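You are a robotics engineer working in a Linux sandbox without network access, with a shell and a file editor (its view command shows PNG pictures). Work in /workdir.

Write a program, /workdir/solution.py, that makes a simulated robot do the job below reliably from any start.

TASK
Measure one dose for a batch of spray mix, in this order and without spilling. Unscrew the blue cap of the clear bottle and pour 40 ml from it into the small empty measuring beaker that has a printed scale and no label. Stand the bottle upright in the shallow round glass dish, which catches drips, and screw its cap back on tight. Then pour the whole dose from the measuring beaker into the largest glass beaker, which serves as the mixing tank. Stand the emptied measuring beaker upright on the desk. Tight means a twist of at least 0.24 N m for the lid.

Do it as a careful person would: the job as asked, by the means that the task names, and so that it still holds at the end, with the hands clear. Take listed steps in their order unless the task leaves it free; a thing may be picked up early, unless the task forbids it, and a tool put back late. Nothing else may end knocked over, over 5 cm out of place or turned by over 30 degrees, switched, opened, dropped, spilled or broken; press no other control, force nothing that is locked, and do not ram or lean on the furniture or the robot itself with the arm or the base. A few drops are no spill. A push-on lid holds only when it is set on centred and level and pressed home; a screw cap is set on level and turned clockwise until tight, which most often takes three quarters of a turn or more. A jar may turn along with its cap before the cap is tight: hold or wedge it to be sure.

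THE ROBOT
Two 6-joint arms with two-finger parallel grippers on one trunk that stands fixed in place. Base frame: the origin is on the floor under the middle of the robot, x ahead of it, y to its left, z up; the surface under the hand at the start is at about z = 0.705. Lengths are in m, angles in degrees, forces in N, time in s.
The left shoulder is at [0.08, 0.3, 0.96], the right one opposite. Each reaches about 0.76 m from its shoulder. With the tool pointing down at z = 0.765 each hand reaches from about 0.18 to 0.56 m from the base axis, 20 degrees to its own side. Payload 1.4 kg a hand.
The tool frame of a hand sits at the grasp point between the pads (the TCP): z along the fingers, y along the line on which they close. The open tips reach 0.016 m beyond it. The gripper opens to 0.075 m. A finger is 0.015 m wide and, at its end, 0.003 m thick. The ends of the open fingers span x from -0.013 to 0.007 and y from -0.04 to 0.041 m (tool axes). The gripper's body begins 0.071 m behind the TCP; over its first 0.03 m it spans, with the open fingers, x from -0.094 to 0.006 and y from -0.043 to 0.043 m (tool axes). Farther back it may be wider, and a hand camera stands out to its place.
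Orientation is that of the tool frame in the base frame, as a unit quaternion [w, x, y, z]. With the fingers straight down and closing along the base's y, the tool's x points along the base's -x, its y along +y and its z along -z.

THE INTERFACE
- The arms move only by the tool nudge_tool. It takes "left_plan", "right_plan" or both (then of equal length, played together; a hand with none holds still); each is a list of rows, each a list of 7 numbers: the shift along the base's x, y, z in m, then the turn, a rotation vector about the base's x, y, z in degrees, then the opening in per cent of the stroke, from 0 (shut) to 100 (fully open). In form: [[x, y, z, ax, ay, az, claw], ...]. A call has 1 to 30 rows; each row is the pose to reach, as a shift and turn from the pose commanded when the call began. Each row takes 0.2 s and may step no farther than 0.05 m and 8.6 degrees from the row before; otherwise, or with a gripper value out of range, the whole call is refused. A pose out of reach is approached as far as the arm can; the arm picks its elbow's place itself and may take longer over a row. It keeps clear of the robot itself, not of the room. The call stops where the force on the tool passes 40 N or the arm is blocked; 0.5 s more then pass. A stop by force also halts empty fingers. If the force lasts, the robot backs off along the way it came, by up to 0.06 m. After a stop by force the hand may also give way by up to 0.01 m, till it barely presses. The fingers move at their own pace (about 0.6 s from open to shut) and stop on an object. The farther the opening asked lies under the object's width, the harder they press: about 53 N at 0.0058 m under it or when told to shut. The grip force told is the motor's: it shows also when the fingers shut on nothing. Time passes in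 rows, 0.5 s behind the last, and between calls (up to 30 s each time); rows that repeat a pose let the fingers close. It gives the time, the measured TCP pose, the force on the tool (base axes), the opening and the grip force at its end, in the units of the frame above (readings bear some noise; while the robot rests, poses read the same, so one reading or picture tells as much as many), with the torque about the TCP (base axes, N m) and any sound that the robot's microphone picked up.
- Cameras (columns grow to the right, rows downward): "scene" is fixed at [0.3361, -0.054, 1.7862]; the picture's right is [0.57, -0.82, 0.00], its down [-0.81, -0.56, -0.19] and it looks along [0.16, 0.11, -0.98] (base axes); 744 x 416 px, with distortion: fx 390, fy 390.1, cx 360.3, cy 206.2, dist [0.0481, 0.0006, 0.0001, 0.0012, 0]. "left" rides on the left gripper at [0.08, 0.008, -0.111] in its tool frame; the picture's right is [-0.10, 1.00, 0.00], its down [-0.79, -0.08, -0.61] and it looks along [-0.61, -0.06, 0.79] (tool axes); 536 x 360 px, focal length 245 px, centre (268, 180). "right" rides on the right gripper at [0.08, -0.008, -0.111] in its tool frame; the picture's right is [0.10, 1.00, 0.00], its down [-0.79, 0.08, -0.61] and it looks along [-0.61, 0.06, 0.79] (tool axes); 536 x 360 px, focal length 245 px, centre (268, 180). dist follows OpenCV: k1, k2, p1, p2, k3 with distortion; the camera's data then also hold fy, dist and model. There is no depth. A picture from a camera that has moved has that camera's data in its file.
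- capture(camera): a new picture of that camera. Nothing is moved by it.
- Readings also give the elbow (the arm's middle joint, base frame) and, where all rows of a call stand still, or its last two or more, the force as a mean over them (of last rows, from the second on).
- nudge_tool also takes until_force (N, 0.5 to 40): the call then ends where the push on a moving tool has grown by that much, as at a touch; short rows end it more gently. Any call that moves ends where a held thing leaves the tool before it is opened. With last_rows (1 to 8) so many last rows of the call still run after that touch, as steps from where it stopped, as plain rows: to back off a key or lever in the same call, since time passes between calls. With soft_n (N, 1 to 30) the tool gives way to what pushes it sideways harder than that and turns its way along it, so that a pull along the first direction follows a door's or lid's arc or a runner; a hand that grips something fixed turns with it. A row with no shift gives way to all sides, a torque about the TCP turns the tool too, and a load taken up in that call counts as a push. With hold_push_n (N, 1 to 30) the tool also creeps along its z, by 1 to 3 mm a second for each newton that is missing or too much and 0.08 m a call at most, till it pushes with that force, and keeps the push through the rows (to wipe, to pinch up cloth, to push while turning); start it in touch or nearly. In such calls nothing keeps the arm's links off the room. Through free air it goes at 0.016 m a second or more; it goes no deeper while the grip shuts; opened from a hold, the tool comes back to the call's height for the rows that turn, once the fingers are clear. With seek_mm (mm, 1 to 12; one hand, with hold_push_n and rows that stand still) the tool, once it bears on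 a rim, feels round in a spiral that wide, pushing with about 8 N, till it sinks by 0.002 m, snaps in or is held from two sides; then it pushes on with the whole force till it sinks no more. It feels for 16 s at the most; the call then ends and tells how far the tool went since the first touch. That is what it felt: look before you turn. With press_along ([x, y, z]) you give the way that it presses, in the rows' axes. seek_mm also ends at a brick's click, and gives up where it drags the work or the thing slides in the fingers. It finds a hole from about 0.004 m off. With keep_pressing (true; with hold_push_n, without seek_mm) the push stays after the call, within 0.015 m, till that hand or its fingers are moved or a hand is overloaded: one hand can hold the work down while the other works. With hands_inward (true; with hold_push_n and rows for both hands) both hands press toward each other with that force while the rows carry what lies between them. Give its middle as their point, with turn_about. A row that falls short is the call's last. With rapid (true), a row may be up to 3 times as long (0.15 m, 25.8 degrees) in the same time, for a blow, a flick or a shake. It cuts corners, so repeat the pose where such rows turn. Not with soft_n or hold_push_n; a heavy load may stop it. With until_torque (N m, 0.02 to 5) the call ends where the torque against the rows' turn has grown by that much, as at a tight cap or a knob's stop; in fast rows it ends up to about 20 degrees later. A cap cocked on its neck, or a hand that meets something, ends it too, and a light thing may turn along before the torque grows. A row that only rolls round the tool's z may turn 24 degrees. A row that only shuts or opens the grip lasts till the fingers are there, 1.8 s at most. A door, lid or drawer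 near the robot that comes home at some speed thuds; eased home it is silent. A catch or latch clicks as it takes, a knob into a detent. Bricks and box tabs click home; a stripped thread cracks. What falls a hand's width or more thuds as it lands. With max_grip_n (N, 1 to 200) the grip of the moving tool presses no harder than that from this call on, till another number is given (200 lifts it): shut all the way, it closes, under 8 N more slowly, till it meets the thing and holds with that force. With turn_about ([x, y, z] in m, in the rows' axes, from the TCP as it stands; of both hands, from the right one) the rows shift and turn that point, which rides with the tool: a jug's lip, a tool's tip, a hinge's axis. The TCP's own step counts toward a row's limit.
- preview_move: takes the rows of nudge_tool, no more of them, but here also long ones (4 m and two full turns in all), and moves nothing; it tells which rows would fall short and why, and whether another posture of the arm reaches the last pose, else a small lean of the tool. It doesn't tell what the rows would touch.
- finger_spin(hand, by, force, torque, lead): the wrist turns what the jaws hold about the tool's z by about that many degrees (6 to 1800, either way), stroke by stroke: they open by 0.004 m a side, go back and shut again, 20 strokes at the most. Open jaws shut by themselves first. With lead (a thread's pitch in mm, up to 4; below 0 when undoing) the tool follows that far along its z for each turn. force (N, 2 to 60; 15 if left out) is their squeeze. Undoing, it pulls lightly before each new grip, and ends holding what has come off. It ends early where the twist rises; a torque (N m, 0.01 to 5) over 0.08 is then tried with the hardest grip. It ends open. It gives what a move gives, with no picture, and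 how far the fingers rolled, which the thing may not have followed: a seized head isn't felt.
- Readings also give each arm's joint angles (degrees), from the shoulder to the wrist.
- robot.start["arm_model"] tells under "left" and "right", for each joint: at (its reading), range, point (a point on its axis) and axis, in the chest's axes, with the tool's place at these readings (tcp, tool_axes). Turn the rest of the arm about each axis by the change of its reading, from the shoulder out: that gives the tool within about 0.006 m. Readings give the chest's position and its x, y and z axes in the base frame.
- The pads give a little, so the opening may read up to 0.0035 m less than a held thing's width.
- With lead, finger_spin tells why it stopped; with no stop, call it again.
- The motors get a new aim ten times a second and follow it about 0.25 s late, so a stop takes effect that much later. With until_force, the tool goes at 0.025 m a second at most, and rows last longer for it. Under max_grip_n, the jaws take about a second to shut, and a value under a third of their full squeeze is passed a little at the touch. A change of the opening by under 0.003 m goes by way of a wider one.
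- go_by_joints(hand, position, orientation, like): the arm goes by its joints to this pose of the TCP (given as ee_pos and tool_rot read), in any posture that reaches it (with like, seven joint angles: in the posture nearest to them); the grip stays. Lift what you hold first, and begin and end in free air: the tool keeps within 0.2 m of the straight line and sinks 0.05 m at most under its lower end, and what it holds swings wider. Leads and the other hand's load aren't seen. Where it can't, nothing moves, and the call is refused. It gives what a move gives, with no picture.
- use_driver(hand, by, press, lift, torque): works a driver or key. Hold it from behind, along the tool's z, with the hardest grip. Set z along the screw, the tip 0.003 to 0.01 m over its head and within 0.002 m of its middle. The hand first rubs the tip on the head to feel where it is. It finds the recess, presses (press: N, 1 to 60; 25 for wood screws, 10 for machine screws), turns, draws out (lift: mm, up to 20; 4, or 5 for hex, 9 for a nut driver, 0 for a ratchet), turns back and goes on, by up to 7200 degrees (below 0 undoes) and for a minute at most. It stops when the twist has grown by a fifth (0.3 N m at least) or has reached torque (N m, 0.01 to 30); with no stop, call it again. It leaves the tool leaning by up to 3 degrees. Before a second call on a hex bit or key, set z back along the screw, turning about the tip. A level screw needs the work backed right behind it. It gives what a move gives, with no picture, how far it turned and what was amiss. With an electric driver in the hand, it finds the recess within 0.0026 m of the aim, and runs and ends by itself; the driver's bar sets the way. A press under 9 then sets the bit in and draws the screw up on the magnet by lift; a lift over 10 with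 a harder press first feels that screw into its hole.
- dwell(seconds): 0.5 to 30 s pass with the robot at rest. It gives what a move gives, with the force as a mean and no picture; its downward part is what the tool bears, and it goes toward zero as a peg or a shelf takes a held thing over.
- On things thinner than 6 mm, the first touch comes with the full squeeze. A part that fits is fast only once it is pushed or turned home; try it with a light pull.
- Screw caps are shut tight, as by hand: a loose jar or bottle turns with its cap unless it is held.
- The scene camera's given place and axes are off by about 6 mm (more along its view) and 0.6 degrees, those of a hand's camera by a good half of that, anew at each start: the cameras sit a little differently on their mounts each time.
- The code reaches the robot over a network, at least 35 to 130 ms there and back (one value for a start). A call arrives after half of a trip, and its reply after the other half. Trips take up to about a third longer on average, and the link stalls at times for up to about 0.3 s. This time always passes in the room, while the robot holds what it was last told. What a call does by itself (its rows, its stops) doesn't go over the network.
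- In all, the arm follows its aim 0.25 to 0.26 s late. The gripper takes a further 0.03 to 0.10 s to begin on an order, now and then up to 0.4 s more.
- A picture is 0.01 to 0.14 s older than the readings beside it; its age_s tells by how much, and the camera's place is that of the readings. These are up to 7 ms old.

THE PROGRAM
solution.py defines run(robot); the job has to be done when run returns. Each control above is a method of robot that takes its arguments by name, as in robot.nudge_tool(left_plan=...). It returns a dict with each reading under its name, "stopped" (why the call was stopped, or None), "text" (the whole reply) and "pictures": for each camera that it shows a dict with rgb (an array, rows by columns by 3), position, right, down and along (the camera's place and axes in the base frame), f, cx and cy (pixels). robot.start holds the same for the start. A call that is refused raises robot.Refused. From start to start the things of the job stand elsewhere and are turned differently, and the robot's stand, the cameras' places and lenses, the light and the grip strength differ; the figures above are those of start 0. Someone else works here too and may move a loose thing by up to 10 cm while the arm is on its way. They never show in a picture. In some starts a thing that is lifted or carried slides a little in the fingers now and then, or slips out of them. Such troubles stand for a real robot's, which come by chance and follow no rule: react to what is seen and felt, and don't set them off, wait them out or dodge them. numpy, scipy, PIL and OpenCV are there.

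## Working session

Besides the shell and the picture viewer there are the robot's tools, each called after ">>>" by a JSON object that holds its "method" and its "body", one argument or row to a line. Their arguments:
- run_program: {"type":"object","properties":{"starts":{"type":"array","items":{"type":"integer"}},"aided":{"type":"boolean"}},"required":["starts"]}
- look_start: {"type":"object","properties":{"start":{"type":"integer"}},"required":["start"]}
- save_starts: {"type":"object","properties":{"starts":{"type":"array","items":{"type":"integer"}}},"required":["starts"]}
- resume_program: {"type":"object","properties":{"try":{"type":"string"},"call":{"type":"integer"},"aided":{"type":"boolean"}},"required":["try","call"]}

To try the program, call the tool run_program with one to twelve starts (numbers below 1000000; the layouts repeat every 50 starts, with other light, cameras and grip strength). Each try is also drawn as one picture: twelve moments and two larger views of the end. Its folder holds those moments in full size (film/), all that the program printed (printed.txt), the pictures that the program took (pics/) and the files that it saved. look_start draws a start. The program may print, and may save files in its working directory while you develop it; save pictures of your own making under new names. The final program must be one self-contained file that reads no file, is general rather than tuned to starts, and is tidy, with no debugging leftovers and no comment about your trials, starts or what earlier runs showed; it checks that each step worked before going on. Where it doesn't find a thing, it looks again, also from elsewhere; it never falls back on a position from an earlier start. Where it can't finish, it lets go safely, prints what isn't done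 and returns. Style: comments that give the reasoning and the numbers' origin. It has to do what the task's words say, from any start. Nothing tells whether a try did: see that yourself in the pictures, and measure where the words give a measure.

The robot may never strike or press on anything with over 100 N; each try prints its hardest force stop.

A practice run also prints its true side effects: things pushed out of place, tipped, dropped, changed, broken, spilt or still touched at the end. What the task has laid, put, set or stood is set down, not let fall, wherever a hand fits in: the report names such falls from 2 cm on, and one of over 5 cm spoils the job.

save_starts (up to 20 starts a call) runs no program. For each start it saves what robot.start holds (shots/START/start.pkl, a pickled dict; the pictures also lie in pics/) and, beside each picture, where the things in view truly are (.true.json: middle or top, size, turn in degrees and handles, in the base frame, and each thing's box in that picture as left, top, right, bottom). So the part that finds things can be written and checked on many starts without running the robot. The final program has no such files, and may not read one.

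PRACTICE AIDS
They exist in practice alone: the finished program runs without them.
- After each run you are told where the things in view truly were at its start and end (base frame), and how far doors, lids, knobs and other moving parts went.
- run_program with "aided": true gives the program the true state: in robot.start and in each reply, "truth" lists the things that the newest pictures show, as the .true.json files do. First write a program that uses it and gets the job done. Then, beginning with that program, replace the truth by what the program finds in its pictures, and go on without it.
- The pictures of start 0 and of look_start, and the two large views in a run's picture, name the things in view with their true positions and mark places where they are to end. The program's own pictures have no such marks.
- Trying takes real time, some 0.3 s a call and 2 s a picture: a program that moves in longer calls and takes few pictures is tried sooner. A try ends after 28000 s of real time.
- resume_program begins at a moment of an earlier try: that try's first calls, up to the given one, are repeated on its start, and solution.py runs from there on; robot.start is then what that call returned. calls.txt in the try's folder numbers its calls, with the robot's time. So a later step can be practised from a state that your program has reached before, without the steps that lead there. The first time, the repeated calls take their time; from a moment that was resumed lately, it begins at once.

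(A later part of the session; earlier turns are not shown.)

```bash
cd /workdir; sed -n 380,730p src/p4_job.py
```

```text
        raise Trouble("the cap does not go over the neck")

    def recap(self):
        left, right = self.left, self.right
        self.take_bottle()
        self.plan_station()
        spot, heading, first = self.station
        self.slide_dish(spot, heading)
        # Sliding tips the bottle a little; let go for a moment, it stands straight again.
        right.relax(0.004)
        right.open()
        right.shut_on("bottle", self.feet["bottle"])
        self.check_bottle_in_hand(standing=True)
        if left.held:
            self.seat_cap()
            self.capped = True
        else:
            self.reach_for_cap(first + CAP_STROKE)
            self.grip_cap(first + CAP_STROKE, CAP_LOOSE)
        turned, stops = 0.0, 0
        for _ in range(12):
            before = left.heading - right.heading
            stopped = self.twist(-CAP_STROKE, 7.5 if turned < 170 else 4.0, may_stop=True, until_torque=CAP_TORQUE)
            turned += before - (left.heading - right.heading)
            # Tight is where a second grip, too, meets the torque at once.
            stops = stops + 1 if stopped else 0
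            if stops == 2:
                break
            self.regrip_cap(first + CAP_STROKE, max(CAP_LOOSE - 0.004 * turned / 300, CAP_TIGHT))
        else:
            raise Trouble("the cap turns without getting tight")
        left.open()
        left.shift(0.05 * UP - 0.04 * toward(left.heading), 0.02)

    # ------------------------------------------------------------------------------------------ the dish

    def stand_in_dish(self):
        right = self.right
        if self.in_dish:
            return
        self.take_bottle()

        def plan():
            heading = self.dish_heading()
            if heading is None:
                return None
            # Short of the dish the camera has it in view beside the bottle.
            dish, posts, other = on_desk(self.feet["dish"]), self.desk.posts(), self.desk.other_arm(right)
            options = [(0.0001 * abs(side) + 0.05 * abs(z - 0.05),
                        right.held.standing(dish - 0.09 * toward(heading + side) + z * UP, heading))
                       for side in range(-90, 91, 30) for z in (0.05, 0.1)]
            pose = roomiest(options, lambda pose: self.desk.room(right, [pose], posts, other))
            return None if pose is None else (pose, heading)
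        (_, heading), _, _ = self.approach(right, "dish", plan, lambda view: self.see_glass(view, "dish"))
        self.check_bottle_in_hand()
        for _ in range(2):
            # The bottle has 9 mm to spare on each side; the dish shows through it as long as it hangs above.
            above = right.held.standing(self.feet["dish"] + 0.03 * UP, heading)
            self.desk.travel(right, above)
            right.settle(above, 0.003, 2)
            seen = self.see_glass(right.look(), "dish", 0.02)
            if seen is None:
                raise Trouble("the dish is not under the bottle")
            self.feet["dish"] = seen[0]
            if apart(seen[0], right.held_point()) < 0.008:
                break
        right.settle(right.held.standing(self.feet["dish"] + 0.025 * UP, heading), 0.002, 2)
        self.put_down(right, self.feet["dish"][2] + DISH_FLOOR)
        self.in_dish, self.dish_home = True, (right.held_point(), right.heading)

    def slide_dish(self, spot, heading):
        """Slides the bottle, which takes its dish along and turns it. It bears on the desk only lightly."""
        right = self.right
        foot, start = right.held_point(), right.heading
        parts = int(np.ceil(max(apart(spot, foot) / 0.07, abs(heading - start) / 20)))
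        for share in np.r_[np.linspace(0, 1, parts + 1)[1:], 1.0]:
            p, R = right.held.standing(foot + share * flat(spot - foot), start + share * (heading - start))
            p[2] = 2 * right.pose[0][2] - right.aim[0][2] - 0.002
            right.follow([(p, R)], 0.01, 4.0)
            self.feet["dish"] = self.feet["bottle"] = right.held_point()

    def return_dish(self):
        self.take_bottle()
        self.desk.travel(self.left, self.aside(self.left))
        self.slide_dish(*self.dish_home)
        self.let_go(self.right)
        self.desk.travel(self.right, self.aside(self.right))

    # ------------------------------------------------------------------------------------------ the dose

    def bottle_tipped(self, rim, heading, azimuth, tilt):
        """The lip comes in and down as the bottle tips, to 18 mm over the middle of the rim."""
        foot_clear = DESK + 0.04 + MOUTH_HEIGHT * np.cos(np.radians(tilt)) + 0.02 * np.sin(np.radians(tilt))
        z = max(rim[2] + 0.018 + 0.001 * max(0.0, 76 - tilt), foot_clear)
        lip = np.r_[rim[:2], z] - (0.002 + 0.07 * max(0.0, 1 - tilt / 72)) * toward(azimuth)
        return self.right.held.pouring(lip, heading, azimuth, tilt, MOUTH_HEIGHT, MOUTH_RADIUS)

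    def plan_pour(self):
        """How the right hand tips the bottle, and where the left camera sees both the neck and the liquid."""
        left, right, desk = self.left, self.right, self.desk
        foot = on_desk(self.feet["beaker"])
        rim, posts, nobody = foot + Gauge.RIM_HEIGHT * UP, desk.posts(), np.array([[9.0, 9.0, 9.0, 0.0]])
        beside = desk.posts(ignore=["beaker"])
        wanted = np.vstack([circle(rim, UP, 0.032, 6), circle(foot, UP, 0.028, 6), rim + 0.055 * UP])
        # From 35 degrees above, the desk is the liquid's background; from close by, a millilitre is most of a pixel.
        views = []
        for azimuth, elevation, distance, sidelong, lean in itertools.product(
                range(0, 181, 15), (36, 29, 44), (0.17, 0.2, 0.24), (-45, -30, 0, 30, 45), (25, 40, 55)):
            camera = foot + 0.025 * UP + distance * (np.cos(np.radians(elevation)) * toward(azimuth) + np.sin(np.radians(elevation)) * UP)
            R = tool_frame(azimuth + 180 + sidelong, lean)
            pose = camera - R @ left.camera, R
            if in_plain_view("left", *pose, wanted):
                sight = np.vstack([camera + np.linspace(0.1, 0.8, 6)[:, None] * (end - camera) for end in (foot, rim)])
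                views.append((0.0004 * abs(elevation - 36) + 0.1 * (distance - 0.17), azimuth, pose, np.c_[sight, np.full(12, 0.015)]))
        plans = {}

        def room(way):
            azimuth, heading = way
            poses = [self.bottle_tipped(rim, heading, azimuth, tilt) for tilt in (98, 85, 70, 50, 25, 0)]
            gap = desk.room(right, poses, posts, nobody, load_posts=beside)
            if gap < 0.004:
                return gap
            sweep = desk.other_arm(left, poses)
            pouring = desk.balls(right, poses[1])[0]

            def view_room(view):
                return min(desk.room(left, [view[0]], posts, sweep), gap_to_posts(view[1], beside) + 0.02,
                           gap_to_balls(view[1], pouring) + 0.02)
            # The ring is fitted best from within 65 degrees of its axis.
            view = roomiest([(dislike + 0.0001 * abs(azimuth - 45 - at), (pose, sight))
                             for dislike, at, pose, sight in views if abs(azimuth - at) < 70], view_room)
            if view is None:
                return -1.0
            plans[way] = view[0], heading, azimuth
            return min(gap, view_room(view))
        ahead = bearing("right", foot)
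        way = roomiest([(0.00015 * (abs(offset - 100) + abs(between - 35)), (ahead + offset, ahead + offset - between))
                        for offset in (100, 85, 115, 70, 130, 55) for between in (35, 20, 50)], room, enough=0.025)
        return plans.get(way)

    def pour_dose(self):
        left, right = self.left, self.right
        self.take_bottle()
        (_, heading, azimuth), view, axis = self.approach(left, "beaker", self.plan_pour, lambda v: self.see_glass(v, "beaker"))
        gauge = Gauge(view, self.feet["beaker"], axis)
        rim = on_desk(self.feet["beaker"]) + Gauge.RIM_HEIGHT * UP
        if right.held_point()[2] < DESK + 0.6 * CARRY_HEIGHT:
            right.lift(CARRY_HEIGHT)
        self.desk.travel(right, self.bottle_tipped(rim, heading, azimuth, 0))
        self.check_bottle_in_hand()
        tilt, to_left = 0.0, np.zeros(3)

        def tip_to(angle, seconds=0.0):
            nonlocal tilt
            path = [self.bottle_tipped(rim, heading, azimuth, t) for t in np.linspace(tilt, angle, int(abs(angle - tilt) / 8) + 2)[1:]]
            poses, tilt = paced([right.pose] + path, 0.02, 6.0), angle
            right.play(poses + poses[-1:] * max(0, round((seconds - 0.5) / 0.2) - len(poses)))

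        def watch():
            """The left camera sees ring and rim together, which tells where the rim is for the right arm."""
            nonlocal rim, to_left
            view = left.look()
            ring = right.held_point(RING_HEIGHT)
            seen = fit_ring(view, ring + to_left, 0.035, right.pose[1] @ right.held.axis)
            if seen is not None:
                to_left = seen - ring
                rim = ring + swing(gauge.axis, UP) @ (gauge.rim - seen)
            return view, seen is not None
        try:
            tip_to(35)
            for angle in (60, 60, 72, 74):
                tip_to(angle)
                view, aimed = watch()
            if not aimed:
                raise Trouble("the left hand's camera does not find the bottle's neck over the beaker")
            if self.see_glass(view, "beaker", 0.01) is None:
                raise Trouble("the measuring beaker is no longer under the bottle")
            gauge.zero(view)
            self.meter(gauge, tip_to, lambda: watch()[0], tilt)
        finally:
            if right.held:
                tip_to(0)

    def meter(self, gauge, tip_to, watch, tilt):
        """Tips the bottle on by small steps until the calm surface stands at the dose.

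        A bottle this size gives 6 to 7 ml for a degree when it lies about level, and gives them over some seconds.
        """
        volume, rate = 0.0, 0.0
        for _ in range(45):
            coming = volume + 2.5 * rate
            step = 1.5 if volume == 0 else np.clip((DOSE + 2 - coming) / 14, 0.0, 1.0)
            tilt += step
            if tilt > 104:
                break
            before = self.readings["time"]
            tip_to(tilt, 1.4)
            last, (volume, _) = volume, gauge.read(watch())
            volume = max(volume, last - 3)
            rate = max(0.0, volume - last) / (self.readings["time"] - before)
            if volume + 0.5 * rate > DOSE + 1.5:  # ripples read about 3 ml high
                tip_to(tilt - 8, 3.0)
                volume, rate = gauge.read(watch())[0], 0.0
                self.dose = volume
                if volume > DOSE - 1.5:
                    print(f"{volume:.1f} ml are in the measuring beaker")
                    return
                tip_to(tilt - 1)
        self.dose = volume
        raise Trouble(f"the measuring beaker holds {volume:.0f} ml")

    # ------------------------------------------------------------------------------------------ the tank

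    @staticmethod
    def beaker_tipped(held, rim, heading, azimuth, tilt):
        """The lip stays inside the tank's near rim, as low as the beaker's own wall allows."""
        wall = min(0.072 * np.cos(np.radians(tilt)), 0.034 / np.tan(np.radians(max(tilt, 1))))
        lip = rim + (0.024 + max(0.0, wall)) * UP - 0.014 * toward(azimuth)
        return held.pouring(lip, heading, azimuth, tilt, 0.072, 0.025)

    def plan_emptying(self, held):
        """A pose that shows the tank, the heading and the azimuth to tip toward, and the room that this has."""
        left, desk, foot = self.left, self.desk, on_desk(self.feet["tank"])
        rim, posts, other = foot + 0.125 * UP, desk.posts(ignore=["beaker"]), desk.other_arm(left)
        beside = desk.posts(ignore=["beaker", "tank"])

        def room(way):
            poses = [self.beaker_tipped(held, rim, *way, tilt) for tilt in (125, 105, 85, 60, 30, 0)]
            return desk.room(left, poses, posts, other, WIDTHS["beaker"], held, beside)
        # Tipped partly forward, the beaker pours clear of the lower finger.
        ahead = bearing("left", foot)
        way = roomiest([(0.00003 * abs(offset) + 0.0001 * abs(abs(between) - 60), (ahead + offset, ahead + offset + between))
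                        for offset in range(-90, 91, 15) for between in (-60, 60, -45, 45, -72, 72)], room, enough=0.02)
        if way is None:
            return None
        options = [(0.0001 * abs(turned) + 0.05 * abs(back - 0.11) + 0.05 * (z - 0.15),
                    held.standing(foot - back * toward(way[0] + turned) + z * UP, way[0] + turned))
                   for turned in range(-60, 61, 20) for back in (0.11, 0.07, 0.15) for z in (0.15, 0.18)]
        pose = roomiest(options, lambda pose: desk.room(left, [pose], posts, other, WIDTHS["beaker"], held))
        return None if pose is None else (pose, *way, room(way))

    def beaker_grip(self, heading, lean, back=0.0, up=0.0):
        return self.feet["beaker"] + (0.046 + up) * UP + (0.003 - back) * toward(heading), tool_frame(heading, lean)

    def take_beaker(self):
        left, desk = self.left, self.desk
        if left.held:
            return

        def plan():
            posts, other, emptying = desk.posts(ignore=["beaker"]), desk.other_arm(left), {}

            def room(grip):
                poses = [self.beaker_grip(*grip, back, up) for back, up in ((0, 0), (0.015, 0.03), (0.05, 0.06))]
                gap = desk.room(left, poses, posts, other, STROKE)
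                if gap > 0 and grip[1] not in emptying:
                    emptying[grip[1]] = self.plan_emptying(Held("beaker", poses[0], self.feet["beaker"]))
                return min(gap, emptying[grip[1]][3] + 0.01) if emptying.get(grip[1]) else -1.0
            ahead = bearing("left", self.feet["beaker"])
            grip = roomiest([(0.00005 * abs(offset) + 0.0003 * abs(lean - 40), (ahead + offset, lean))
                             for offset in range(-90, 91, 15) for lean in (40, 30, 48)], room)
            return None if grip is None else (self.beaker_grip(*grip, 0.05, 0.06), grip)
        (_, grip), _, axis = self.approach(left, "beaker", plan, lambda view: self.see_glass(view, "beaker"))
        self.feet["beaker"] = left.set_plumb(axis, self.feet["beaker"])
        left.settle(self.beaker_grip(*grip, 0.015, 0.03), 0.003, 2, 0.015)
        seen = self.see_glass(left.look(), "beaker", 0.015)
        if seen is None:
            raise Trouble("the measuring beaker is not before the left hand")
        self.feet["beaker"] = seen[0]
        left.settle(self.beaker_grip(*grip), 0.002, 3, 0.012)
        left.shut_on("beaker", self.feet["beaker"], max_grip_n=30)
        self.beaker_home = self.feet["beaker"], left.heading

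    def empty_beaker(self):
        left = self.left
        self.take_beaker()
        if left.held_point()[2] < DESK + 0.6 * CARRY_HEIGHT:
            left.lift(CARRY_HEIGHT)
        (_, heading, azimuth, _), _, _ = self.approach(left, "tank", lambda: self.plan_emptying(left.held),
                                                       lambda view: self.see_glass(view, "tank"))

        def tipped(*tilts):
            return [self.beaker_tipped(left.held, self.feet["tank"] + 0.125 * UP, heading, azimuth, tilt) for tilt in tilts]
        self.desk.travel(left, *tipped(0))
        left.follow(tipped(*range(10, 51, 10)), 0.02, 7.0)
        left.settle(*tipped(50), 0.004, 2)
        seen = self.see_glass(left.look(), "tank", 0.02)
        if seen is not None:
            self.feet["tank"] = seen[0]
        # 40 ml reach the lip at about 65 degrees and are out by 95; the rest drains the last drops.
        left.follow(tipped(*range(55, 96, 5)), 0.02, 3.5)
        left.follow(tipped(*range(100, 126, 5)), 0.02, 6.0)
        left.wait(2.0)
        left.follow(tipped(*range(120, -1, -10)), 0.03, 8.0)

    def stand_beaker(self):
        left = self.left
        if left.held:
            self.carry(left, *self.beaker_home)
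            self.put_down(left, self.beaker_home[0][2])
            self.let_go(left)
        self.desk.travel(left, self.aside(left))

    # ------------------------------------------------------------------------------------------- trouble

    def recover(self, trouble):
        """Brings the hands back to where a step can begin anew."""
        if isinstance(trouble, Slipped) and trouble.name != "cap":
            self.feet[trouble.name] = on_desk(trouble.arm.lost_at)
            trouble.arm.open()
        for arm in (self.left, self.right):
            if arm.held and arm.held.name == "cap" and self.capped:
                arm.open()
            if not arm.held and arm.pose[0][2] < DESK + 0.19:
                arm.open()
                arm.settle(raised(arm.pose, DESK + 0.2 - arm.pose[0][2]), 0.02, 2, 0.015)

    def give_up(self):
        """Stands whatever the hands hold on the desk and takes them away."""
        for arm in (self.right, self.left):
            if arm.held:
                self.put_down(arm)
                self.let_go(arm)


def run(robot):
    job = Job(robot)
    steps = [("find the things", job.survey),
             ("unscrew the cap", job.uncap),
             ("pour 40 ml into the measuring beaker", job.pour_dose),
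             ("stand the bottle in the dish", job.stand_in_dish),
             ("screw the cap on tight", job.recap),
             ("slide the dish back to its place", job.return_dish),
             ("pour the dose into the tank", job.empty_beaker),
             ("stand the measuring beaker on the desk", job.stand_beaker)]
    for number, (name, step) in enumerate(steps):
        for _ in range(3):
            try:
                step()
                break
            except (Trouble, robot.Refused) as trouble:
                print(f"While trying to {name}: {trouble}")
                job.recover(trouble)
        else:
            print("Not done: " + "; ".join(name for name, _ in steps[number:]))
            job.give_up()
            return
    print("The job is done.")
```

```bash
cd /workdir; cat src/p2_vision.py
```

```text
# ------------------------------------------------------------------------------------------------ vision

class View:
    """A picture with its camera."""

    def __init__(self, picture, position=None, axes=None):
        self.rgb = np.asarray(picture["rgb"]).astype(np.float32)
        self.position = np.array(picture["position"], float) if position is None else position
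        self.axes = square_up([picture["right"], picture["down"], picture["along"]]) if axes is None else axes
        self.f = float(picture["f"])
        self.K = np.array([[self.f, 0, picture["cx"]], [0, picture.get("fy", self.f), picture["cy"]], [0, 0, 1.0]])
        self.dist = np.array(picture.get("dist", np.zeros(5)), float)

    def pixels(self, points):
        c = (np.asarray(points, float) - self.position) @ self.axes.T
        x, y = (c[..., k] / np.maximum(c[..., 2], 1e-3) for k in (0, 1))
        k1, k2, p1, p2, k3 = self.dist
        r2 = np.minimum(x * x + y * y, 4.0)
        grow = 1 + r2 * (k1 + r2 * (k2 + r2 * k3))
        x, y = x * grow + 2 * p1 * x * y + p2 * (r2 + 2 * x * x), y * grow + p1 * (r2 + 2 * y * y) + 2 * p2 * x * y
        return np.stack([x * self.K[0, 0] + self.K[0, 2], y * self.K[1, 1] + self.K[1, 2]], -1) - 0.5

    def ray(self, pixel):
        x, y = cv2.undistortPoints(np.array([[pixel]], float) + 0.5, self.K, self.dist)[0, 0]
        return unit(np.array([x, y, 1.0]) @ self.axes)

    def at_height(self, pixel, z):
        ray = self.ray(pixel)
        return self.position + ray * (z - self.position[2]) / min(ray[2], -1e-3)

    def scale(self, point):
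        """Pixels per metre at this point."""
        return self.f / max((point - self.position) @ self.axes[2], 0.03)

    def circle(self, centre, axis, radius, count=48):
        """The pixels of a circle and their outward normals."""
        px = self.pixels(circle(centre, axis, radius, count))
        along = np.roll(px, -1, 0) - np.roll(px, 1, 0)
        normal = np.c_[along[:, 1], -along[:, 0]] / (np.linalg.norm(along, axis=1, keepdims=True) + 1e-9)
        return px, normal * np.sign(((px - px.mean(0)) * normal).sum())


def square_up(axes):
    u, _, vt = np.linalg.svd(np.array(axes, float))
    return u @ vt


def sample(image, px):
    return map_coordinates(image, [px[..., 1], px[..., 0]], order=1)


def grid(reach, step):
    return np.mgrid[-reach:reach + step / 2:step, -reach:reach + step / 2:step].reshape(2, -1).T


def leaning(angles):
    """The upright direction, turned about x and y."""
    return from_rotvec([angles[0], angles[1], 0]) @ UP


# The hand cameras as given: place and axes in the tool frame, and the lens.
CAMERA_PLACE = {hand: np.array([0.08, -0.008 * side, -0.111]) for hand, side in SIDE.items()}
CAMERA_AXES = {hand: square_up([(0.098 * side, 0.995, 0), (-0.787, 0.078 * side, -0.612), (-0.609, 0.060 * side, 0.791)])
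               for hand, side in SIDE.items()}
HAND_FOCAL, HAND_CENTRE = 244.7, np.array([268.0, 180.0])
# The two open finger tips in the right hand's picture: where they lie, and their outlines from there (pixels).
TIP_PIXELS = np.array([(200.0, 147.0), (334.0, 157.0)])
TIP_OUTLINES = np.array([
    [(-27.3, 26), (-15.7, 14), (-6.3, 3), (-3.8, 0), (-1.8, -3.3), (2.2, -3.3), (3.9, 0), (4.7, 12), (3.4, 26)],
    [(-7.7, 26), (-7.4, 14), (-4.7, 3), (-3.8, 0), (-2.0, -3.3), (1.9, -3.3), (3.9, 0), (9.6, 8), (22.8, 26)]])
TIP_MIDDLE, TIP_SPAN = np.array([0.0052, 0.0, 0.0118]), 0.078


def camera_place(hand, pictures):
    """Where the camera really sits on the tool, from where it sees its own open finger tips.

    Pictures with different backgrounds are summed, as only the dark fingers stay put in them.
    """
    slopes = []
    for picture in pictures:
        grey = np.log(np.asarray(picture["rgb"], np.float32).max(2) + 12)
        slopes.append(np.gradient(cv2.GaussianBlur(grey[:, ::-1] if hand == "left" else grey, (0, 0), 0.8)))
    tips = []
    for corners, tip in zip(TIP_OUTLINES, TIP_PIXELS):
        sides = [(a, b - a, np.ceil(np.linalg.norm(b - a))) for a, b in zip(corners[:-1], corners[1:])]
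        points = np.array([a + d * t / n for a, d, n in sides for t in np.arange(0.5, n)])
        normals = np.array([unit(np.array([d[1], -d[0]])) for _, d, n in sides for _ in range(int(n))])
        for reach, step in ((24, 1.0), (1, 0.1)):
            tries = tip + grid(reach, step)
            at = tries[:, None] + points
            rise = np.array([sample(gx, at) * normals[:, 0] + sample(gy, at) * normals[:, 1] for gy, gx in slopes])
            tip = tries[np.tanh(rise / 0.25).sum((0, 2)).argmax()]
        tips.append(tip + 0.5 - HAND_CENTRE)
    tips = np.array(tips[::-1]) * [-1, 1] if hand == "left" else np.array(tips)
    rays = np.c_[tips / HAND_FOCAL, [1, 1]] @ CAMERA_AXES[hand]
    rays /= np.hypot(rays[:, 0], rays[:, 2])[:, None]
    seen = rays * TIP_SPAN / (rays[1, 1] - rays[0, 1])
    if np.linalg.norm((seen[1] - seen[0])[[0, 2]]) > 0.002:  # not a mirrored pair, so not the fingers
        return CAMERA_PLACE[hand]
    return TIP_MIDDLE - seen.mean(0)


def in_plain_view(hand, p, R, points):
    """Whether the hand's camera shows these points well inside its picture and beside its half-shut fingers."""
    c = ((points - p) @ R - CAMERA_PLACE[hand]) @ CAMERA_AXES[hand].T
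    u, v = HAND_FOCAL * c[:, :2].T / np.maximum(c[:, 2], 1e-3)
    beside_fingers = (v < -50) | (np.abs(u) > 55 + 0.85 * (v + 32))
    return bool(np.all((np.abs(u) < 240) & (np.abs(v) < 155) & beside_fingers))


# Clear glass shows only as lines: a beaker's rim is bluer than what lies behind it, the edges of the dish
# are dark, and a wall or a liquid's surface is a step to darker. The sizes are those of the glassware as
# these lines show it: circles as (radius, height, look), the wall as (radius, from, to), the foot's radius.
BLUE_LINE, DARK_LINE, STEP = 0, 1, 2
OUTLINES = {
    "beaker": dict(circles=[(0.0260, 0.0705, BLUE_LINE)], wall=(0.0250, 0.008, 0.062), foot=0.0232),
    "tank": dict(circles=[(0.0465, 0.1240, BLUE_LINE)], wall=(0.0450, 0.008, 0.115), foot=0.0442),
    "dish": dict(circles=[(0.0355, 0.0020, DARK_LINE), (0.0432, 0.0135, DARK_LINE)]),
    "bottle": dict(circles=[(0.0330, 0.072, STEP), (0.0312, 0.039, STEP)]),
}


def outline(view, name, foot, axis=UP):
    """Pixels, outward normals and looks of the lines that a glass thing shows to this camera."""
    shape = OUTLINES[name]
    to_camera = view.position - foot
    front = to_camera - (to_camera @ axis) * axis
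    span = np.linalg.norm(front)
    front, side = unit(front), np.cross(axis, unit(front))
    parts = []

    def add(angles, radius, heights, look, upright=False):
        out = np.cos(angles)[:, None] * front + np.sin(angles)[:, None] * side
        points = foot + radius * out + np.multiply.outer(heights + 0 * angles, axis)
        parts.append((points, axis + 0 * out if upright else np.cross(axis, out), out, np.full(len(angles), look)))
    for radius, height, look in shape["circles"]:
        add(np.linspace(0, 2 * np.pi, 56, endpoint=False), radius, height, look)
    if "wall" in shape and span > 1.5 * shape["wall"][0]:
        radius, low, high = shape["wall"]
        count = int(np.clip(40 * span / np.linalg.norm(to_camera), 2, 20))  # the steeper the view, the shorter
        for sign in (-1, 1):
            add(np.full(count, sign * np.arccos(radius / span)), radius, np.linspace(low, high, count), STEP, True)
        add(np.linspace(-1.1, 1.1, 22), shape["foot"], 0.0008, STEP)
    points, tangents, outward, looks = (np.concatenate(part) for part in zip(*parts))
    px = view.pixels(points)
    along = view.pixels(points + 1e-4 * tangents) - px
    normal = np.c_[along[:, 1], -along[:, 0]] / (np.linalg.norm(along, axis=1, keepdims=True) + 1e-12)
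    normal *= np.where(((view.pixels(points + 1e-4 * outward) - px) * normal).sum(1) < 0, -1, 1)[:, None]
    return px, normal, looks


def tint(rgb):
    """How blue each pixel is, whatever its brightness."""
    log = np.log(rgb + 12)
    return log[..., 2] - 0.5 * (log[..., 0] + log[..., 1])


class Lines:
    """Finds glassware by how strongly a picture shows each of its lines, from -1 to 1."""
    PAD = 140

    def __init__(self, view):
        def slope(image, dx, dy):
            return cv2.Sobel(image, cv2.CV_32F, dx, dy, ksize=1 if 2 in (dx, dy) else 3)

        def bend(image):
            return [slope(image, 2, 0), slope(image, 1, 1) / 4, slope(image, 0, 2)]
        # Logarithms make it independent of the light; each divisor is the contrast of a faint line of its kind.
        red, blue = (cv2.GaussianBlur(np.log(view.rgb[..., k] + 12), (0, 0), 0.9) for k in (0, 2))
        bluish = cv2.GaussianBlur(tint(view.rgb), (0, 0), 1.1)
        self.fields = {BLUE_LINE: bend(-bluish / 0.008), DARK_LINE: bend(blue / 0.06),
                       STEP: [slope(red, 1, 0) / 0.16, slope(red, 0, 1) / 0.16]}
        self.view, self.maps = view, {}

    @staticmethod
    def response(look, field, nx, ny):
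        """Contrast across the expected line counts, contrast along it speaks for something else."""
        if look == STEP:
            across, along = field[0] * nx + field[1] * ny, field[0] * ny - field[1] * nx
        else:
            across = field[0] * nx * nx + 2 * field[1] * nx * ny + field[2] * ny * ny
            along = field[0] + field[2] - across
        return across / (1 + np.abs(across) + np.abs(along) * (4 if look == DARK_LINE else 2))

    def score(self, name, foot, axis=UP):
        px, normal, looks = outline(self.view, name, foot, axis)
        total = 0.0
        for look in np.unique(looks):
            field = [sample(image, px[looks == look]) for image in self.fields[look]]
            total += self.response(look, field, *normal[looks == look].T).sum()
        return total / len(px)

    def best_shift(self, name, foot, reach):
        """The best score as the outline is shifted by up to reach pixels, and the foot that goes with it."""
        view = self.view
        px, normal, looks = outline(view, name, foot)
        height, width = view.rgb.shape[:2]
        total = np.zeros((2 * reach + 1,) * 2, np.float32)
        ways = np.round(np.arctan2(normal[:, 1], normal[:, 0]) * 8 / np.pi).astype(int) % np.where(looks == STEP, 16, 8)
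        for (u, v), way, look in zip(np.round(px).astype(int).tolist(), ways.tolist(), looks.tolist()):
            if -reach < u < width + reach and -reach < v < height + reach:
                if (way, look) not in self.maps:
                    nx, ny = toward(22.5 * way)[:2].astype(np.float32)
                    self.maps[way, look] = np.pad(self.response(look, self.fields[look], nx, ny), self.PAD)
                u, v = u + self.PAD - reach, v + self.PAD - reach
                total += self.maps[way, look][v:v + 2 * reach + 1, u:u + 2 * reach + 1]
        v, u = np.unravel_index(total.argmax(), total.shape)
        rim = foot + UP * OUTLINES[name]["circles"][0][1]
        ray = view.ray(view.pixels(rim) + [u - reach, v - reach])
        return total[v, u] / len(px), foot + view.position + ray * np.linalg.norm(rim - view.position) - rim

    def search(self, name, places, step):
        """Scores and feet near the places, which lie step apart, the best first."""
        found = [self.best_shift(name, foot, int(np.clip(0.7 * step * self.view.scale(foot), 6, 60))) for foot in places]
        return sorted(found, key=lambda pair: -pair[0])

    def refine(self, name, foot):
        """Score, foot and axis of the best fit nearby. The dish is too low to show its axis."""
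        height = OUTLINES[name]["circles"][0][1]
        rim = foot + height * UP
        sight = rim - self.view.position
        across = unit(np.cross(sight, [0.3, 0.2, 0.93]))
        # Each unknown moves the outline by about a pixel.
        basis = np.array([across, np.cross(unit(sight), across), sight / 0.05]) / self.view.scale(rim)

        def pose(v):
            axis = leaning(2 * v[3:]) if len(v) > 3 else UP
            return rim + v[:3] @ basis - height * axis, axis
        v = np.zeros(3 if name == "dish" else 5)
        for step in (1.5, 0.6):
            options = dict(initial_simplex=np.vstack([v, v + step * np.eye(len(v))]), xatol=0.05, fatol=5e-4)
            v = minimize(lambda w: 0.0012 * (w[3:] ** 2).sum() - self.score(name, *pose(w)), v,
                         method="Nelder-Mead", options=options).x
        return (self.score(name, *pose(v)), *pose(v))

    def find(self, name, near, radius):
        """The best fit within the radius. The desk may seem a centimetre off, as the camera's place is."""
        places = [near + [x, y, z] for x, y in grid(radius, 0.02) for z in (-0.016, 0, 0.016) if np.hypot(x, y) < radius + 0.01]
        feet = []
        for _, foot in self.search(name, places, 0.02):
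            if len(feet) < 5 and all(np.linalg.norm(foot - other) > 0.004 for other in feet):
                feet.append(foot)
        return max((self.refine(name, foot) for foot in feet), key=lambda fit: fit[0])

    def bottle_axis(self, neck):
        """The direction from the bottle's foot to its neck, which shows how far the camera's reading leans."""
        def value(angles):
            return self.score("bottle", neck - RING_HEIGHT * leaning(angles), leaning(angles)) - 0.0003 * (angles @ angles)
        angles = np.zeros(2)
        for reach, step in ((7, 1.0), (0.75, 0.25)):
            angles = max(angles + grid(reach, step), key=value)
        return leaning(angles)


# The bottle's neck bears a thin blue ring, by which it is aimed at. Heights are from the bottle's foot.
RING_RADIUS, RING_HEIGHT, MOUTH_HEIGHT, MOUTH_RADIUS = 0.0152, 0.1165, 0.133, 0.013
CAP_RADIUS = 0.017
CAP_TIGHT, CAP_LOOSE = 0.0115, 0.0155  # the cap's middle over the ring, screwed home and just resting
CAP_ALONE = [(0.016, 0.008), (CAP_RADIUS, 0.007), (CAP_RADIUS, -0.008)]  # radius and height from its middle
CAP_WITH_RING = CAP_ALONE + [(0.0165, -0.0125)]


def blueness(rgb):
    return (rgb[..., 2] - np.maximum(rgb[..., 0], rgb[..., 1])) / (rgb[..., 2] + 25.0)


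def blue_excess(rgb):
    return rgb[..., 2] - 0.5 * (rgb[..., 0] + rgb[..., 1])


def outside_hull(corners, points):
    """How far each point lies outside the convex hull of the corners."""
    hull = corners[cv2.convexHull(corners.astype(np.float32), returnPoints=False)[:, 0]]
    edge = np.roll(hull, -1, 0) - hull
    normal = np.c_[edge[:, 1], -edge[:, 0]] / (np.linalg.norm(edge, axis=1, keepdims=True) + 1e-9)
    normal *= -np.sign(((hull.mean(0) - hull) * normal).sum())
    return (points @ normal.T - (hull * normal).sum(1)).max(1)


def blue_blobs(view, z):
    """The places of round blue patches that have the cap's size if they lie at this height, the likeliest first."""
    mask = cv2.morphologyEx((blueness(view.rgb) > 0.25).astype(np.uint8), cv2.MORPH_OPEN, np.ones((5, 5)))
    _, _, stats, middles = cv2.connectedComponentsWithStats(mask)
    blobs = []
    for (_, _, width, height, area), middle in zip(stats[1:], middles[1:]):
        place = view.at_height(middle, z)
        size = np.sqrt(area / np.pi) / view.scale(place) / CAP_RADIUS
        if 0.65 < size < 1.6 and area > 0.45 * max(width, height) ** 2:
            blobs.append((abs(np.log(size)), place))
    return [place for _, place in sorted(blobs, key=lambda blob: blob[0])]


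def cap_edge(view, blob, margin):
    """Points on the convex outline of a blue patch and of blue within margin pixels of it, to a part of a pixel."""
    close = cv2.distanceTransform((~blob).astype(np.uint8), cv2.DIST_L2, 3) < margin
    mask = ((blueness(view.rgb) > 0.25) & close).astype(np.uint8)
    contours = cv2.findContours(mask, cv2.RETR_EXTERNAL, cv2.CHAIN_APPROX_NONE)[0]
    edge = np.vstack([contour[:, 0] for contour in contours if len(contour) > 15]).astype(float)
    edge = edge[outside_hull(edge, edge) > -1.2]
    normal = np.array([outside_hull(edge, edge + d) - outside_hull(edge, edge - d) for d in 3 * np.eye(2)]).T
    normal /= np.linalg.norm(normal, axis=1, keepdims=True) + 1e-9
    steps = np.arange(-2.0, 3.6, 0.25)
    profile = sample(blue_excess(view.rgb), edge[:, None] + steps[:, None] * normal[:, None])
    inner, outer = profile[:, :5].max(1), profile[:, -3:].mean(1)
    share = np.clip((profile - outer[:, None]) / np.maximum(inner - outer, 1)[:, None], 0, 1)
    offset = steps[0] + 0.25 * (np.maximum.accumulate(share[:, ::-1], 1).sum(1) - 0.5)
    inside = np.all((edge > 4) & (edge < np.array(mask.shape[::-1]) - 5), axis=1)
    return (edge + offset[:, None] * normal)[inside & (inner - outer > 15)]


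def fit_cap(view, near, radius, shape, axis=UP):
    """The middle of the cap if it shows within the radius, from its outline; its size gives its range."""
    mask = cv2.morphologyEx((blueness(view.rgb) > 0.25).astype(np.uint8), cv2.MORPH_OPEN, np.ones((5, 5)))
    _, labels, stats, middles = cv2.connectedComponentsWithStats(mask)
    fits = []
    for label in np.flatnonzero(stats[1:, 4] > 150) + 1:
        size = np.sqrt(stats[label, 4] / np.pi)
        ray = view.ray(middles[label])
        middle = view.position + ray * view.f * CAP_RADIUS / size / (ray @ view.axes[2])
        if apart(middle, near) > radius + 0.05 or abs(middle[2] - near[2]) > 0.06:
            continue
        edge = cap_edge(view, labels == label, 0.45 * size if shape is CAP_WITH_RING else 2)
        if len(edge) < 30:
            continue

        def miss(centre):
            return outside_hull(view.pixels(np.vstack([circle(centre + z * axis, axis, r) for r, z in shape])), edge)
        for slack in (3.0, 0.7):
            middle = least_squares(miss, middle, loss="cauchy", f_scale=slack, x_scale=0.001).x
        error = np.median(np.abs(miss(middle)))
        if error < 0.03 * size and apart(middle, near) < radius and abs(middle[2] - near[2]) < 0.03:
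            fits.append((error / size, middle))
    return min(fits, key=lambda fit: fit[0])[1] if fits else None


def fit_ring(view, near, radius, axis=UP, under_cap=False):
    """The middle of the neck's ring if it shows within the radius. Under the cap only its near side shows."""
    blue = np.clip(blue_excess(view.rgb), 0, None) * (blueness(view.rgb) > 0.08)
    scale = view.scale(near)
    width = max(3.5, 0.0032 * scale)
    offsets = circle(np.zeros(3), axis, 1.0)
    shown = offsets @ unit(flat(view.position - near)) > (-0.3 if under_cap else -2)
    # A thin line, unlike the cap or the label, is bluer than what lies on both sides of it.
    px, normal = (part[shown] for part in view.circle(near, axis, RING_RADIUS))
    smooth = cv2.GaussianBlur(blue, (0, 0), 0.25 * width)
    shifts = grid(int(radius * scale), max(1, int(0.35 * width)))
    line = [sample(smooth, shifts[:, None] + px + k * width * normal) for k in (-1, 0, 1)]
    shift = shifts[np.tanh((line[1] - np.maximum(line[0], line[2])).clip(0) / 15).sum(1).argmax()]
    middle = view.position + view.ray(view.pixels(near) + shift) * np.linalg.norm(near - view.position)
    steps = np.linspace(-width, width, 21)
    for _ in range(5):
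        px, normal = view.circle(middle, axis, RING_RADIUS)
        profile = sample(blue, px[:, None] + steps[:, None] * normal[:, None])
        peak = profile.max(1)
        seen = shown & (peak > 14) & (np.maximum(profile[:, 0], profile[:, -1]) < 0.7 * peak)
        if seen.sum() < 12:
            return None
        weight = np.clip(profile - 0.2 * peak[:, None], 0, None)[seen]
        target = px[seen] + normal[seen] * (weight @ steps / weight.sum(1))[:, None]

        def miss(centre, start=middle):
            across = ((view.pixels(circle(centre, axis, RING_RADIUS))[seen] - target) * normal[seen]).sum(1)
            return np.r_[across, (centre - start) / 0.01]
        fit = least_squares(miss, middle, loss="cauchy", f_scale=0.115 * width, x_scale=0.001)
        middle = fit.x
    share = np.sum(np.abs(fit.fun[:-3]) < 0.25 * width) / shown.sum()
    return middle if share > 0.45 and np.linalg.norm(middle - near) < radius + 0.01 else None


def snap(image, px, normal, ridge):
    """Moves points along their normals onto the nearest ridge or rise of the image; gives them with weights."""
    steps = np.arange(-2.0, 2.1, 0.25)

    def at(offset):
        return sample(image, px[:, None] + (steps + offset)[:, None] * normal[:, None])
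    strength = at(0) - 0.5 * (at(2.5) + at(-2.5)) if ridge else at(1) - at(-1)
    peak = strength.max(1)
    weight = np.clip(strength - 0.6 * peak[:, None], 1e-9, None)
    found = (strength[:, 0] < peak) & (strength[:, -1] < peak)
    trust = np.clip(peak / max(np.percentile(peak, 70), 1e-6), 0, 1) * found
    return px + normal * (weight @ steps / weight.sum(1))[:, None], normal, trust


class Gauge:
    """Reads how much liquid is in the measuring beaker, through a camera that stays where it saw it empty."""
    RIM_RADIUS, RIM_HEIGHT = OUTLINES["beaker"]["circles"][0][:2]
    SURFACE_RADIUS = 0.0235
    FLOOR_DEPTH = 0.0685  # under the rim
    ML_PER_M = 1e6 * np.pi * 0.0240 ** 2  # the beaker's bore

    def __init__(self, view, foot, axis):
        self.view = view
        self.pose = np.r_[foot + self.RIM_HEIGHT * axis, np.degrees([-axis[1], axis[0]])]
        bluish = cv2.GaussianBlur(tint(view.rgb), (0, 0), 0.7)
        for _ in range(3):
            self.rim_edge = snap(bluish, *self.circle(self.pose), ridge=True)
            self.pose = self.fit(self.pose)
        self.empty = None
        self.zero(view)

    @property
    def rim(self):
        return self.pose[:3]

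    @property
    def axis(self):
        return leaning(self.pose[3:])

    def zero(self, view):
        self.empty = cv2.GaussianBlur(np.log(view.rgb[..., 0] + 12), (0, 0), 0.6)

    def circle(self, pose, depth=None):
        axis = leaning(pose[3:5])
        if depth is None:
            return self.view.circle(pose[:3], axis, self.RIM_RADIUS, 72)
        return self.view.circle(pose[:3] - depth * axis, axis, self.SURFACE_RADIUS, 72)

    def fit(self, start, surface_edge=None):
        """The rim's middle, the two angles of the axis and, given the surface's edge, its depth."""
        def miss(pose):
            pairs = [(self.circle(pose)[0], self.rim_edge)]
            if surface_edge is not None:
                pairs.append((self.circle(pose, pose[5])[0], surface_edge))
            across = [((px - target) * normal).sum(1) * trust for px, (target, normal, trust) in pairs]
            return np.concatenate(across + [(pose[:3] - start[:3]) / 0.005, 0.3 * (pose[3:5] - start[3:5])])
        return least_squares(miss, start, loss="soft_l1", f_scale=0.25, x_scale=[1e-3, 1e-3, 1e-3, 1, 1, 1e-3][:len(start)]).x

    def read(self, view):
        """The volume in ml, and how clearly the surface shows (0 to 1)."""
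        red = cv2.GaussianBlur(np.log(view.rgb[..., 0] + 12), (0, 0), 0.6)
        change = red - self.empty
        change -= np.median(change)
        # Against the empty beaker the surface is darker inside its edge than outside, calm or rippled.
        depths = np.arange(0.02, self.FLOOR_DEPTH, 0.0004)
        px, normal = (np.array(part) for part in zip(*(self.circle(self.pose, depth) for depth in depths)))
        rise = sample(change, px + 1.5 * normal) - sample(change, px - 1.0 * normal)
        scores = np.tanh(rise / 0.1).mean(1)
        depth, clearness = depths[scores.argmax()], float(scores.max())
        if clearness < 0.2:
            return 0.0, clearness
        pose = np.r_[self.pose, depth]
        for _ in range(3):
            pose = self.fit(pose, snap(change, *self.circle(pose, pose[5]), ridge=False))
        if abs(pose[5] - depth) < 0.002:
            depth = pose[5]
        return (self.FLOOR_DEPTH - depth) * self.ML_PER_M, clearness
```

```bash
cd /workdir; cat dev/mock.py dev/rec.py dev/u.py dev/mont.py; nproc; free -g; ls runs
```

```text
"""Kinematic mock: checks planning and flow for all layouts, with perfect vision."""
import sys,pickle,time,traceback
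import numpy as np
for _f in ('p1_geometry','p2_vision','p3_motion','p4_job'): exec(compile(open('/workdir/src/%s.py'%_f).read(),_f,'exec'))
N=dict(beaker="one hundred millilitre beaker", dish="petri dish", tank="large beaker",bottle="working methanol bottle")
LAY=pickle.load(open('/workdir/dev/lay.pk','rb'))
class Mock:
    class Refused(Exception): pass
    def __init__(s,T):
        s.T={k:v.copy() for k,v in T.items()};s.t=0;s.calls=0;s.pics=0;s.minspare=99;s.vol=0;s.low={}
        s.cmd={h:(np.array([.4,-.3*sd,.885]),tool_frame(0,0)) for h,sd in SIDE.items()};s.at=dict(s.cmd);s.op={h:.075 for h in SIDE};s.hold={h:None for h in SIDE}
        s.twist=0;s.capfree=False;s.start=s.reply();s.start['pictures']={h:None for h in SIDE}
    def reply(s,stopped=None):
        r=dict(stopped=stopped,time=s.t)
        for h in SIDE:
            x,y,z,w=Rotation.from_matrix(s.at[h][1]).as_quat();r[h+'_ee_pos']=list(s.at[h][0]);r[h+'_tool_rot']=[w,x,y,z];r[h+'_opening']=s.op[h]
        return r
    def capture(s,camera): s.pics+=1;return {'pictures':{camera:None}}
    def ring(s):
        if s.hold['right']: p,R=s.at['right'];return p+R@(s.hold['right'][1]+RING_HEIGHT*s.hold['right'][2])
        return s.T['bottle']+RING_HEIGHT*UP
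    def nudge_tool(s,**kw):
        s.calls+=1;stop=None
        for h in SIDE:
            rows=kw.get(h+'_plan')
            if not rows: continue
            assert len(rows)<=30;p0,R0=prev=s.cmd[h]
            for r in rows:
                pose=(p0+r[:3],from_rotvec(r[3:6])@R0)
                assert strides(prev,pose,.05,8.6)<=1,('row too long',r)
                q=joints_for(h,*pose);sp=-99 if q is None else np.min([q-JOINT_LOW,JOINT_HIGH-q]);s.minspare=min(s.minspare,sp)
                if h=='left' and s.hold[h] and s.hold[h][0]=='cap' and not s.capfree:
                    s.twist+=rotvec(pose[1]@prev[1].T)[2]
                    if s.twist<0 and 'until_torque' in kw: s.twist=0;stop='torque';pose=prev;break
                prev=pose;s.t+=.2
            s.cmd[h]=prev;p,R=prev;p=p.copy()
            if 'seek_mm' in kw: p=p+(s.ring()-p-R@s.job.seat[0]);s.cmd[h]=(p,R);s.capfree=False
            elif s.hold[h] and s.hold[h][0]=='cap' and s.twist>290 and rows[-1][2]>.02: s.capfree=True
            if s.hold[h] and s.hold[h][0]!='cap':
                f=p+R@s.hold[h][1];fl=DESK+(.004 if apart(f,s.T['dish'])<.012 or s.job.in_dish and s.hold[h][0]=='bottle' else 0);p[2]+=max(0,fl-f[2]);s.T[s.hold[h][0]]=p+R@s.hold[h][1]
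                if s.job.in_dish and h=='right': s.T['dish']=on_desk(f)
            s.at[h]=(p,R);c=rows[-1][6]
            if c>0: s.hold[h]=None;s.op[h]=.075*c/100
            elif not s.hold[h]:
                s.t+=.8
                n='bottle' if h=='right' else 'cap' if apart(p,s.T['bottle'])<.02 else 'beaker'
                s.op[h]=WIDTHS[n]-.002;s.hold[h]=(n,(s.T.get(n,p)-p)@R,UP@R)
            if h=='right' and s.hold[h]: s.vol=max(s.vol,6.5*(angle_between(R@s.hold[h][2],UP)-85))
        s.t+=.5
        return s.reply(stop)
M=None
class FV:
    def __init__(s,*a): pass
class FL:
    def __init__(s,v): pass
    def bottle_axis(s,n): return UP
    def find(s,name,near,r): return (.6 if apart(near,M.T[name])<r+.01 else 0),M.T[name].copy(),UP
class FG(Gauge):
    def __init__(s,v,foot,axis): s.pose=np.r_[foot+s.RIM_HEIGHT*UP,0,0]
    def zero(s,v): pass
    def read(s,v): return (M.vol if M.vol>8 else 0),.6
View,Lines,Gauge=FV,FL,FG
camera_place=lambda h,p: CAMERA_PLACE[h]
fit_cap=lambda v,near,r,shape,axis=UP: M.ring()+CAP_TIGHT*UP
fit_ring=lambda v,near,r,axis=UP,under_cap=False: M.ring()
def survey(self):
    for arm in (self.left,self.right): arm.follow([self.aside(arm)])
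    self.feet.update({k:v.copy() for k,v in M.T0.items()});places=np.array(list(self.feet.values()))
    self.desk.back=max(M.T0['beaker'][0]+.15,places[:,0].max()+.075);self.desk.wall=min(Desk.WALL_Y,places[:,1].min()-.28);self.desk.front=M.T0['beaker'][0]-.15
Job.survey=survey
def ffa(self,view,name,near=None): self.feet[name]=M.T[name].copy()
Job.find_from_above=ffa
_init=Job.__init__
def init(self,r): _init(self,r);r.job=self
Job.__init__=init
_roomiest=roomiest;LOG=[]
def roomiest(options,room,**kw):
    t=time.time();o=_roomiest(options,room,**kw);who=sys._getframe(1).f_code.co_qualname.replace('Job.','').replace('.<locals>','').replace('Desk.','')
    LOG.append((who,None if o is None else room(o),time.time()-t,o));return o
def one(T0,T=None,verbose=False):
    global M
    M=Mock(T or T0);M.T0=T0;LOG.clear();import io,contextlib;out=io.StringIO();t=time.time()
    with contextlib.redirect_stdout(out):
        try: run(M)
        except Exception: print(traceback.format_exc()[-700:])
    worst={}
    for w,r,dt,o in LOG:
        if r is not None and not w.endswith('.room'): worst[w]=min(worst.get(w,1),r)
    st=M.job.station
    txt=out.getvalue().replace('The job is done.','').replace(' ml are in the measuring beaker','ml').replace('\n',' ')
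    return txt,'t%.0f c%d p%d cpu%.0f spare%.0f'%(M.t,M.calls,M.pics,time.time()-t,M.minspare)+(' W(%.2f,%.2f) drag%.2f'%(*st[0][:2],apart(st[0],T0['dish'])) if st else '')+' '+' '.join('%s:%.0f'%(w,r*1000) for w,r in worst.items() if r<.02)
def layout(s): return {k:on_desk(LAY[s][n]['centre']) for k,n in N.items()}
if __name__=='__main__':
    for s in map(int,sys.argv[1:]) if sys.argv[1:] else range(20): print(s,*one(layout(s)),flush=True)


class Rec:
    """Records replies; with REPLAY=(folder, n) the first n come from an earlier try."""
    def __init__(s, robot, replay=None):
        import pickle
        s.robot, s.k, s.old = robot, 0, []
        s.Refused = getattr(robot, "Refused", RuntimeError)
        s.start = getattr(robot, "start", None)
        if replay:
            with open("/workdir/runs/%s/rec.pkl" % replay[0], "rb") as f:
                s.start = pickle.load(f)
                while len(s.old) < replay[1]:
                    try:
                        s.old.append(pickle.load(f))
                    except EOFError:
                        break
        s.f = open("rec.pkl" if robot is not None else "/dev/null", "wb")
        pickle.dump(s.start, s.f)

    def __getattr__(s, name):
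        import pickle

        def call(**kw):
            if s.k < len(s.old):
                n, _, r = s.old[s.k]
                assert n == name, ("replay differs", s.k, n, name)
            elif s.robot is None:
                raise SystemExit("end of replay")
            else:
                r = getattr(s.robot, name)(**kw)
            s.k += 1
            pickle.dump((name, kw, r), s.f)
            s.f.flush()
            return r
        return call
import sys,pickle,glob,time
for _f in ('p1_geometry','p2_vision'): exec(compile(open('/workdir/src/%s.py'%_f).read(),_f,'exec'))
np.set_printoptions(precision=1,suppress=True,linewidth=200)
N=dict(beaker="one hundred millilitre beaker", dish="petri dish", tank="large beaker",bottle="working methanol bottle",cap="lid")
def tp(d,h):
    w,x,y,z=d[h+'_tool_rot'];return np.array(d[h+'_ee_pos']),Rotation.from_quat([x,y,z,w]).as_matrix()
def load(f,mount=None):
    if not f.endswith('.pkl'): f=glob.glob(f+'*.pkl')[0]
    d=pickle.load(open(f,'rb'));cam=list(d['pictures'])[0]
    if cam=='scene': return View(d['pictures'][cam]),d
    p,R=tp(d,cam);return View(d['pictures'][cam],p+R@(mount or d['mount'])[cam],CAMERA_AXES[cam]@R.T),d
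def true(d,k): return np.array(d['T'][N[k]]['centre'])
def look_at(v,c,size=(240,330),scale=0.00033):
    a=unit(c-v.position);r=unit(np.cross(a,UP));u=np.cross(r,a)
    X,Y=np.meshgrid(np.arange(size[0])-size[0]/2,size[1]/2-np.arange(size[1]))
    px=v.pixels(c+scale*(X[...,None]*r+Y[...,None]*u)).astype(np.float32)
    return cv2.remap(v.rgb,px[...,0],px[...,1],cv2.INTER_CUBIC).clip(0,255).astype(np.uint8)[...,::-1].copy()
def sheet(ims,cols):
    while len(ims)%cols: ims.append(ims[0]*0)
    cv2.imwrite('/workdir/pics/z.png',np.vstack([np.hstack(ims[i:i+cols]) for i in range(0,len(ims),cols)]))
import sys,cv2,glob,numpy as np
# usage: mont.py cols scale crop(x0,y0,x1,y1 or -) flip files...
cols=int(sys.argv[1]);sc=float(sys.argv[2]);crop=sys.argv[3];flip=sys.argv[4]=='1'
ims=[]
for f in sys.argv[5:]:
    im=cv2.imread(f)
    if flip and im.shape[1]==536: im=im[::-1,::-1]
    if crop!='-':
        x0,y0,x1,y1=map(int,crop.split(','));im=im[y0:y1,x0:x1]
    im=cv2.resize(im,None,fx=sc,fy=sc,interpolation=cv2.INTER_CUBIC if sc>=1 else cv2.INTER_AREA)
    cv2.putText(im,f.split('/')[-1][:-4],(3,12),0,0.45,(0,255,255),1);ims.append(im)
h=max(i.shape[0] for i in ims);w=max(i.shape[1] for i in ims)
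ims=[cv2.copyMakeBorder(i,0,h-i.shape[0],0,w-i.shape[1],cv2.BORDER_CONSTANT) for i in ims]
while len(ims)%cols: ims.append(ims[0]*0)
cv2.imwrite('/workdir/pics/z.png',np.vstack([np.hstack(ims[i:i+cols]) for i in range(0,len(ims),cols)]))
2
               total        used        free      shared  buff/cache   available
Mem:               3           0           3           0           0           3
Swap:              0           0           0
002_start1
003_start7
004_start7
005_start7
006_start7
007_start7
008_start7
009_start52
009_start55
009_start58
009_start59
009_start62
009_start64
009_start65
009_start67
009_start68
009_start69
```

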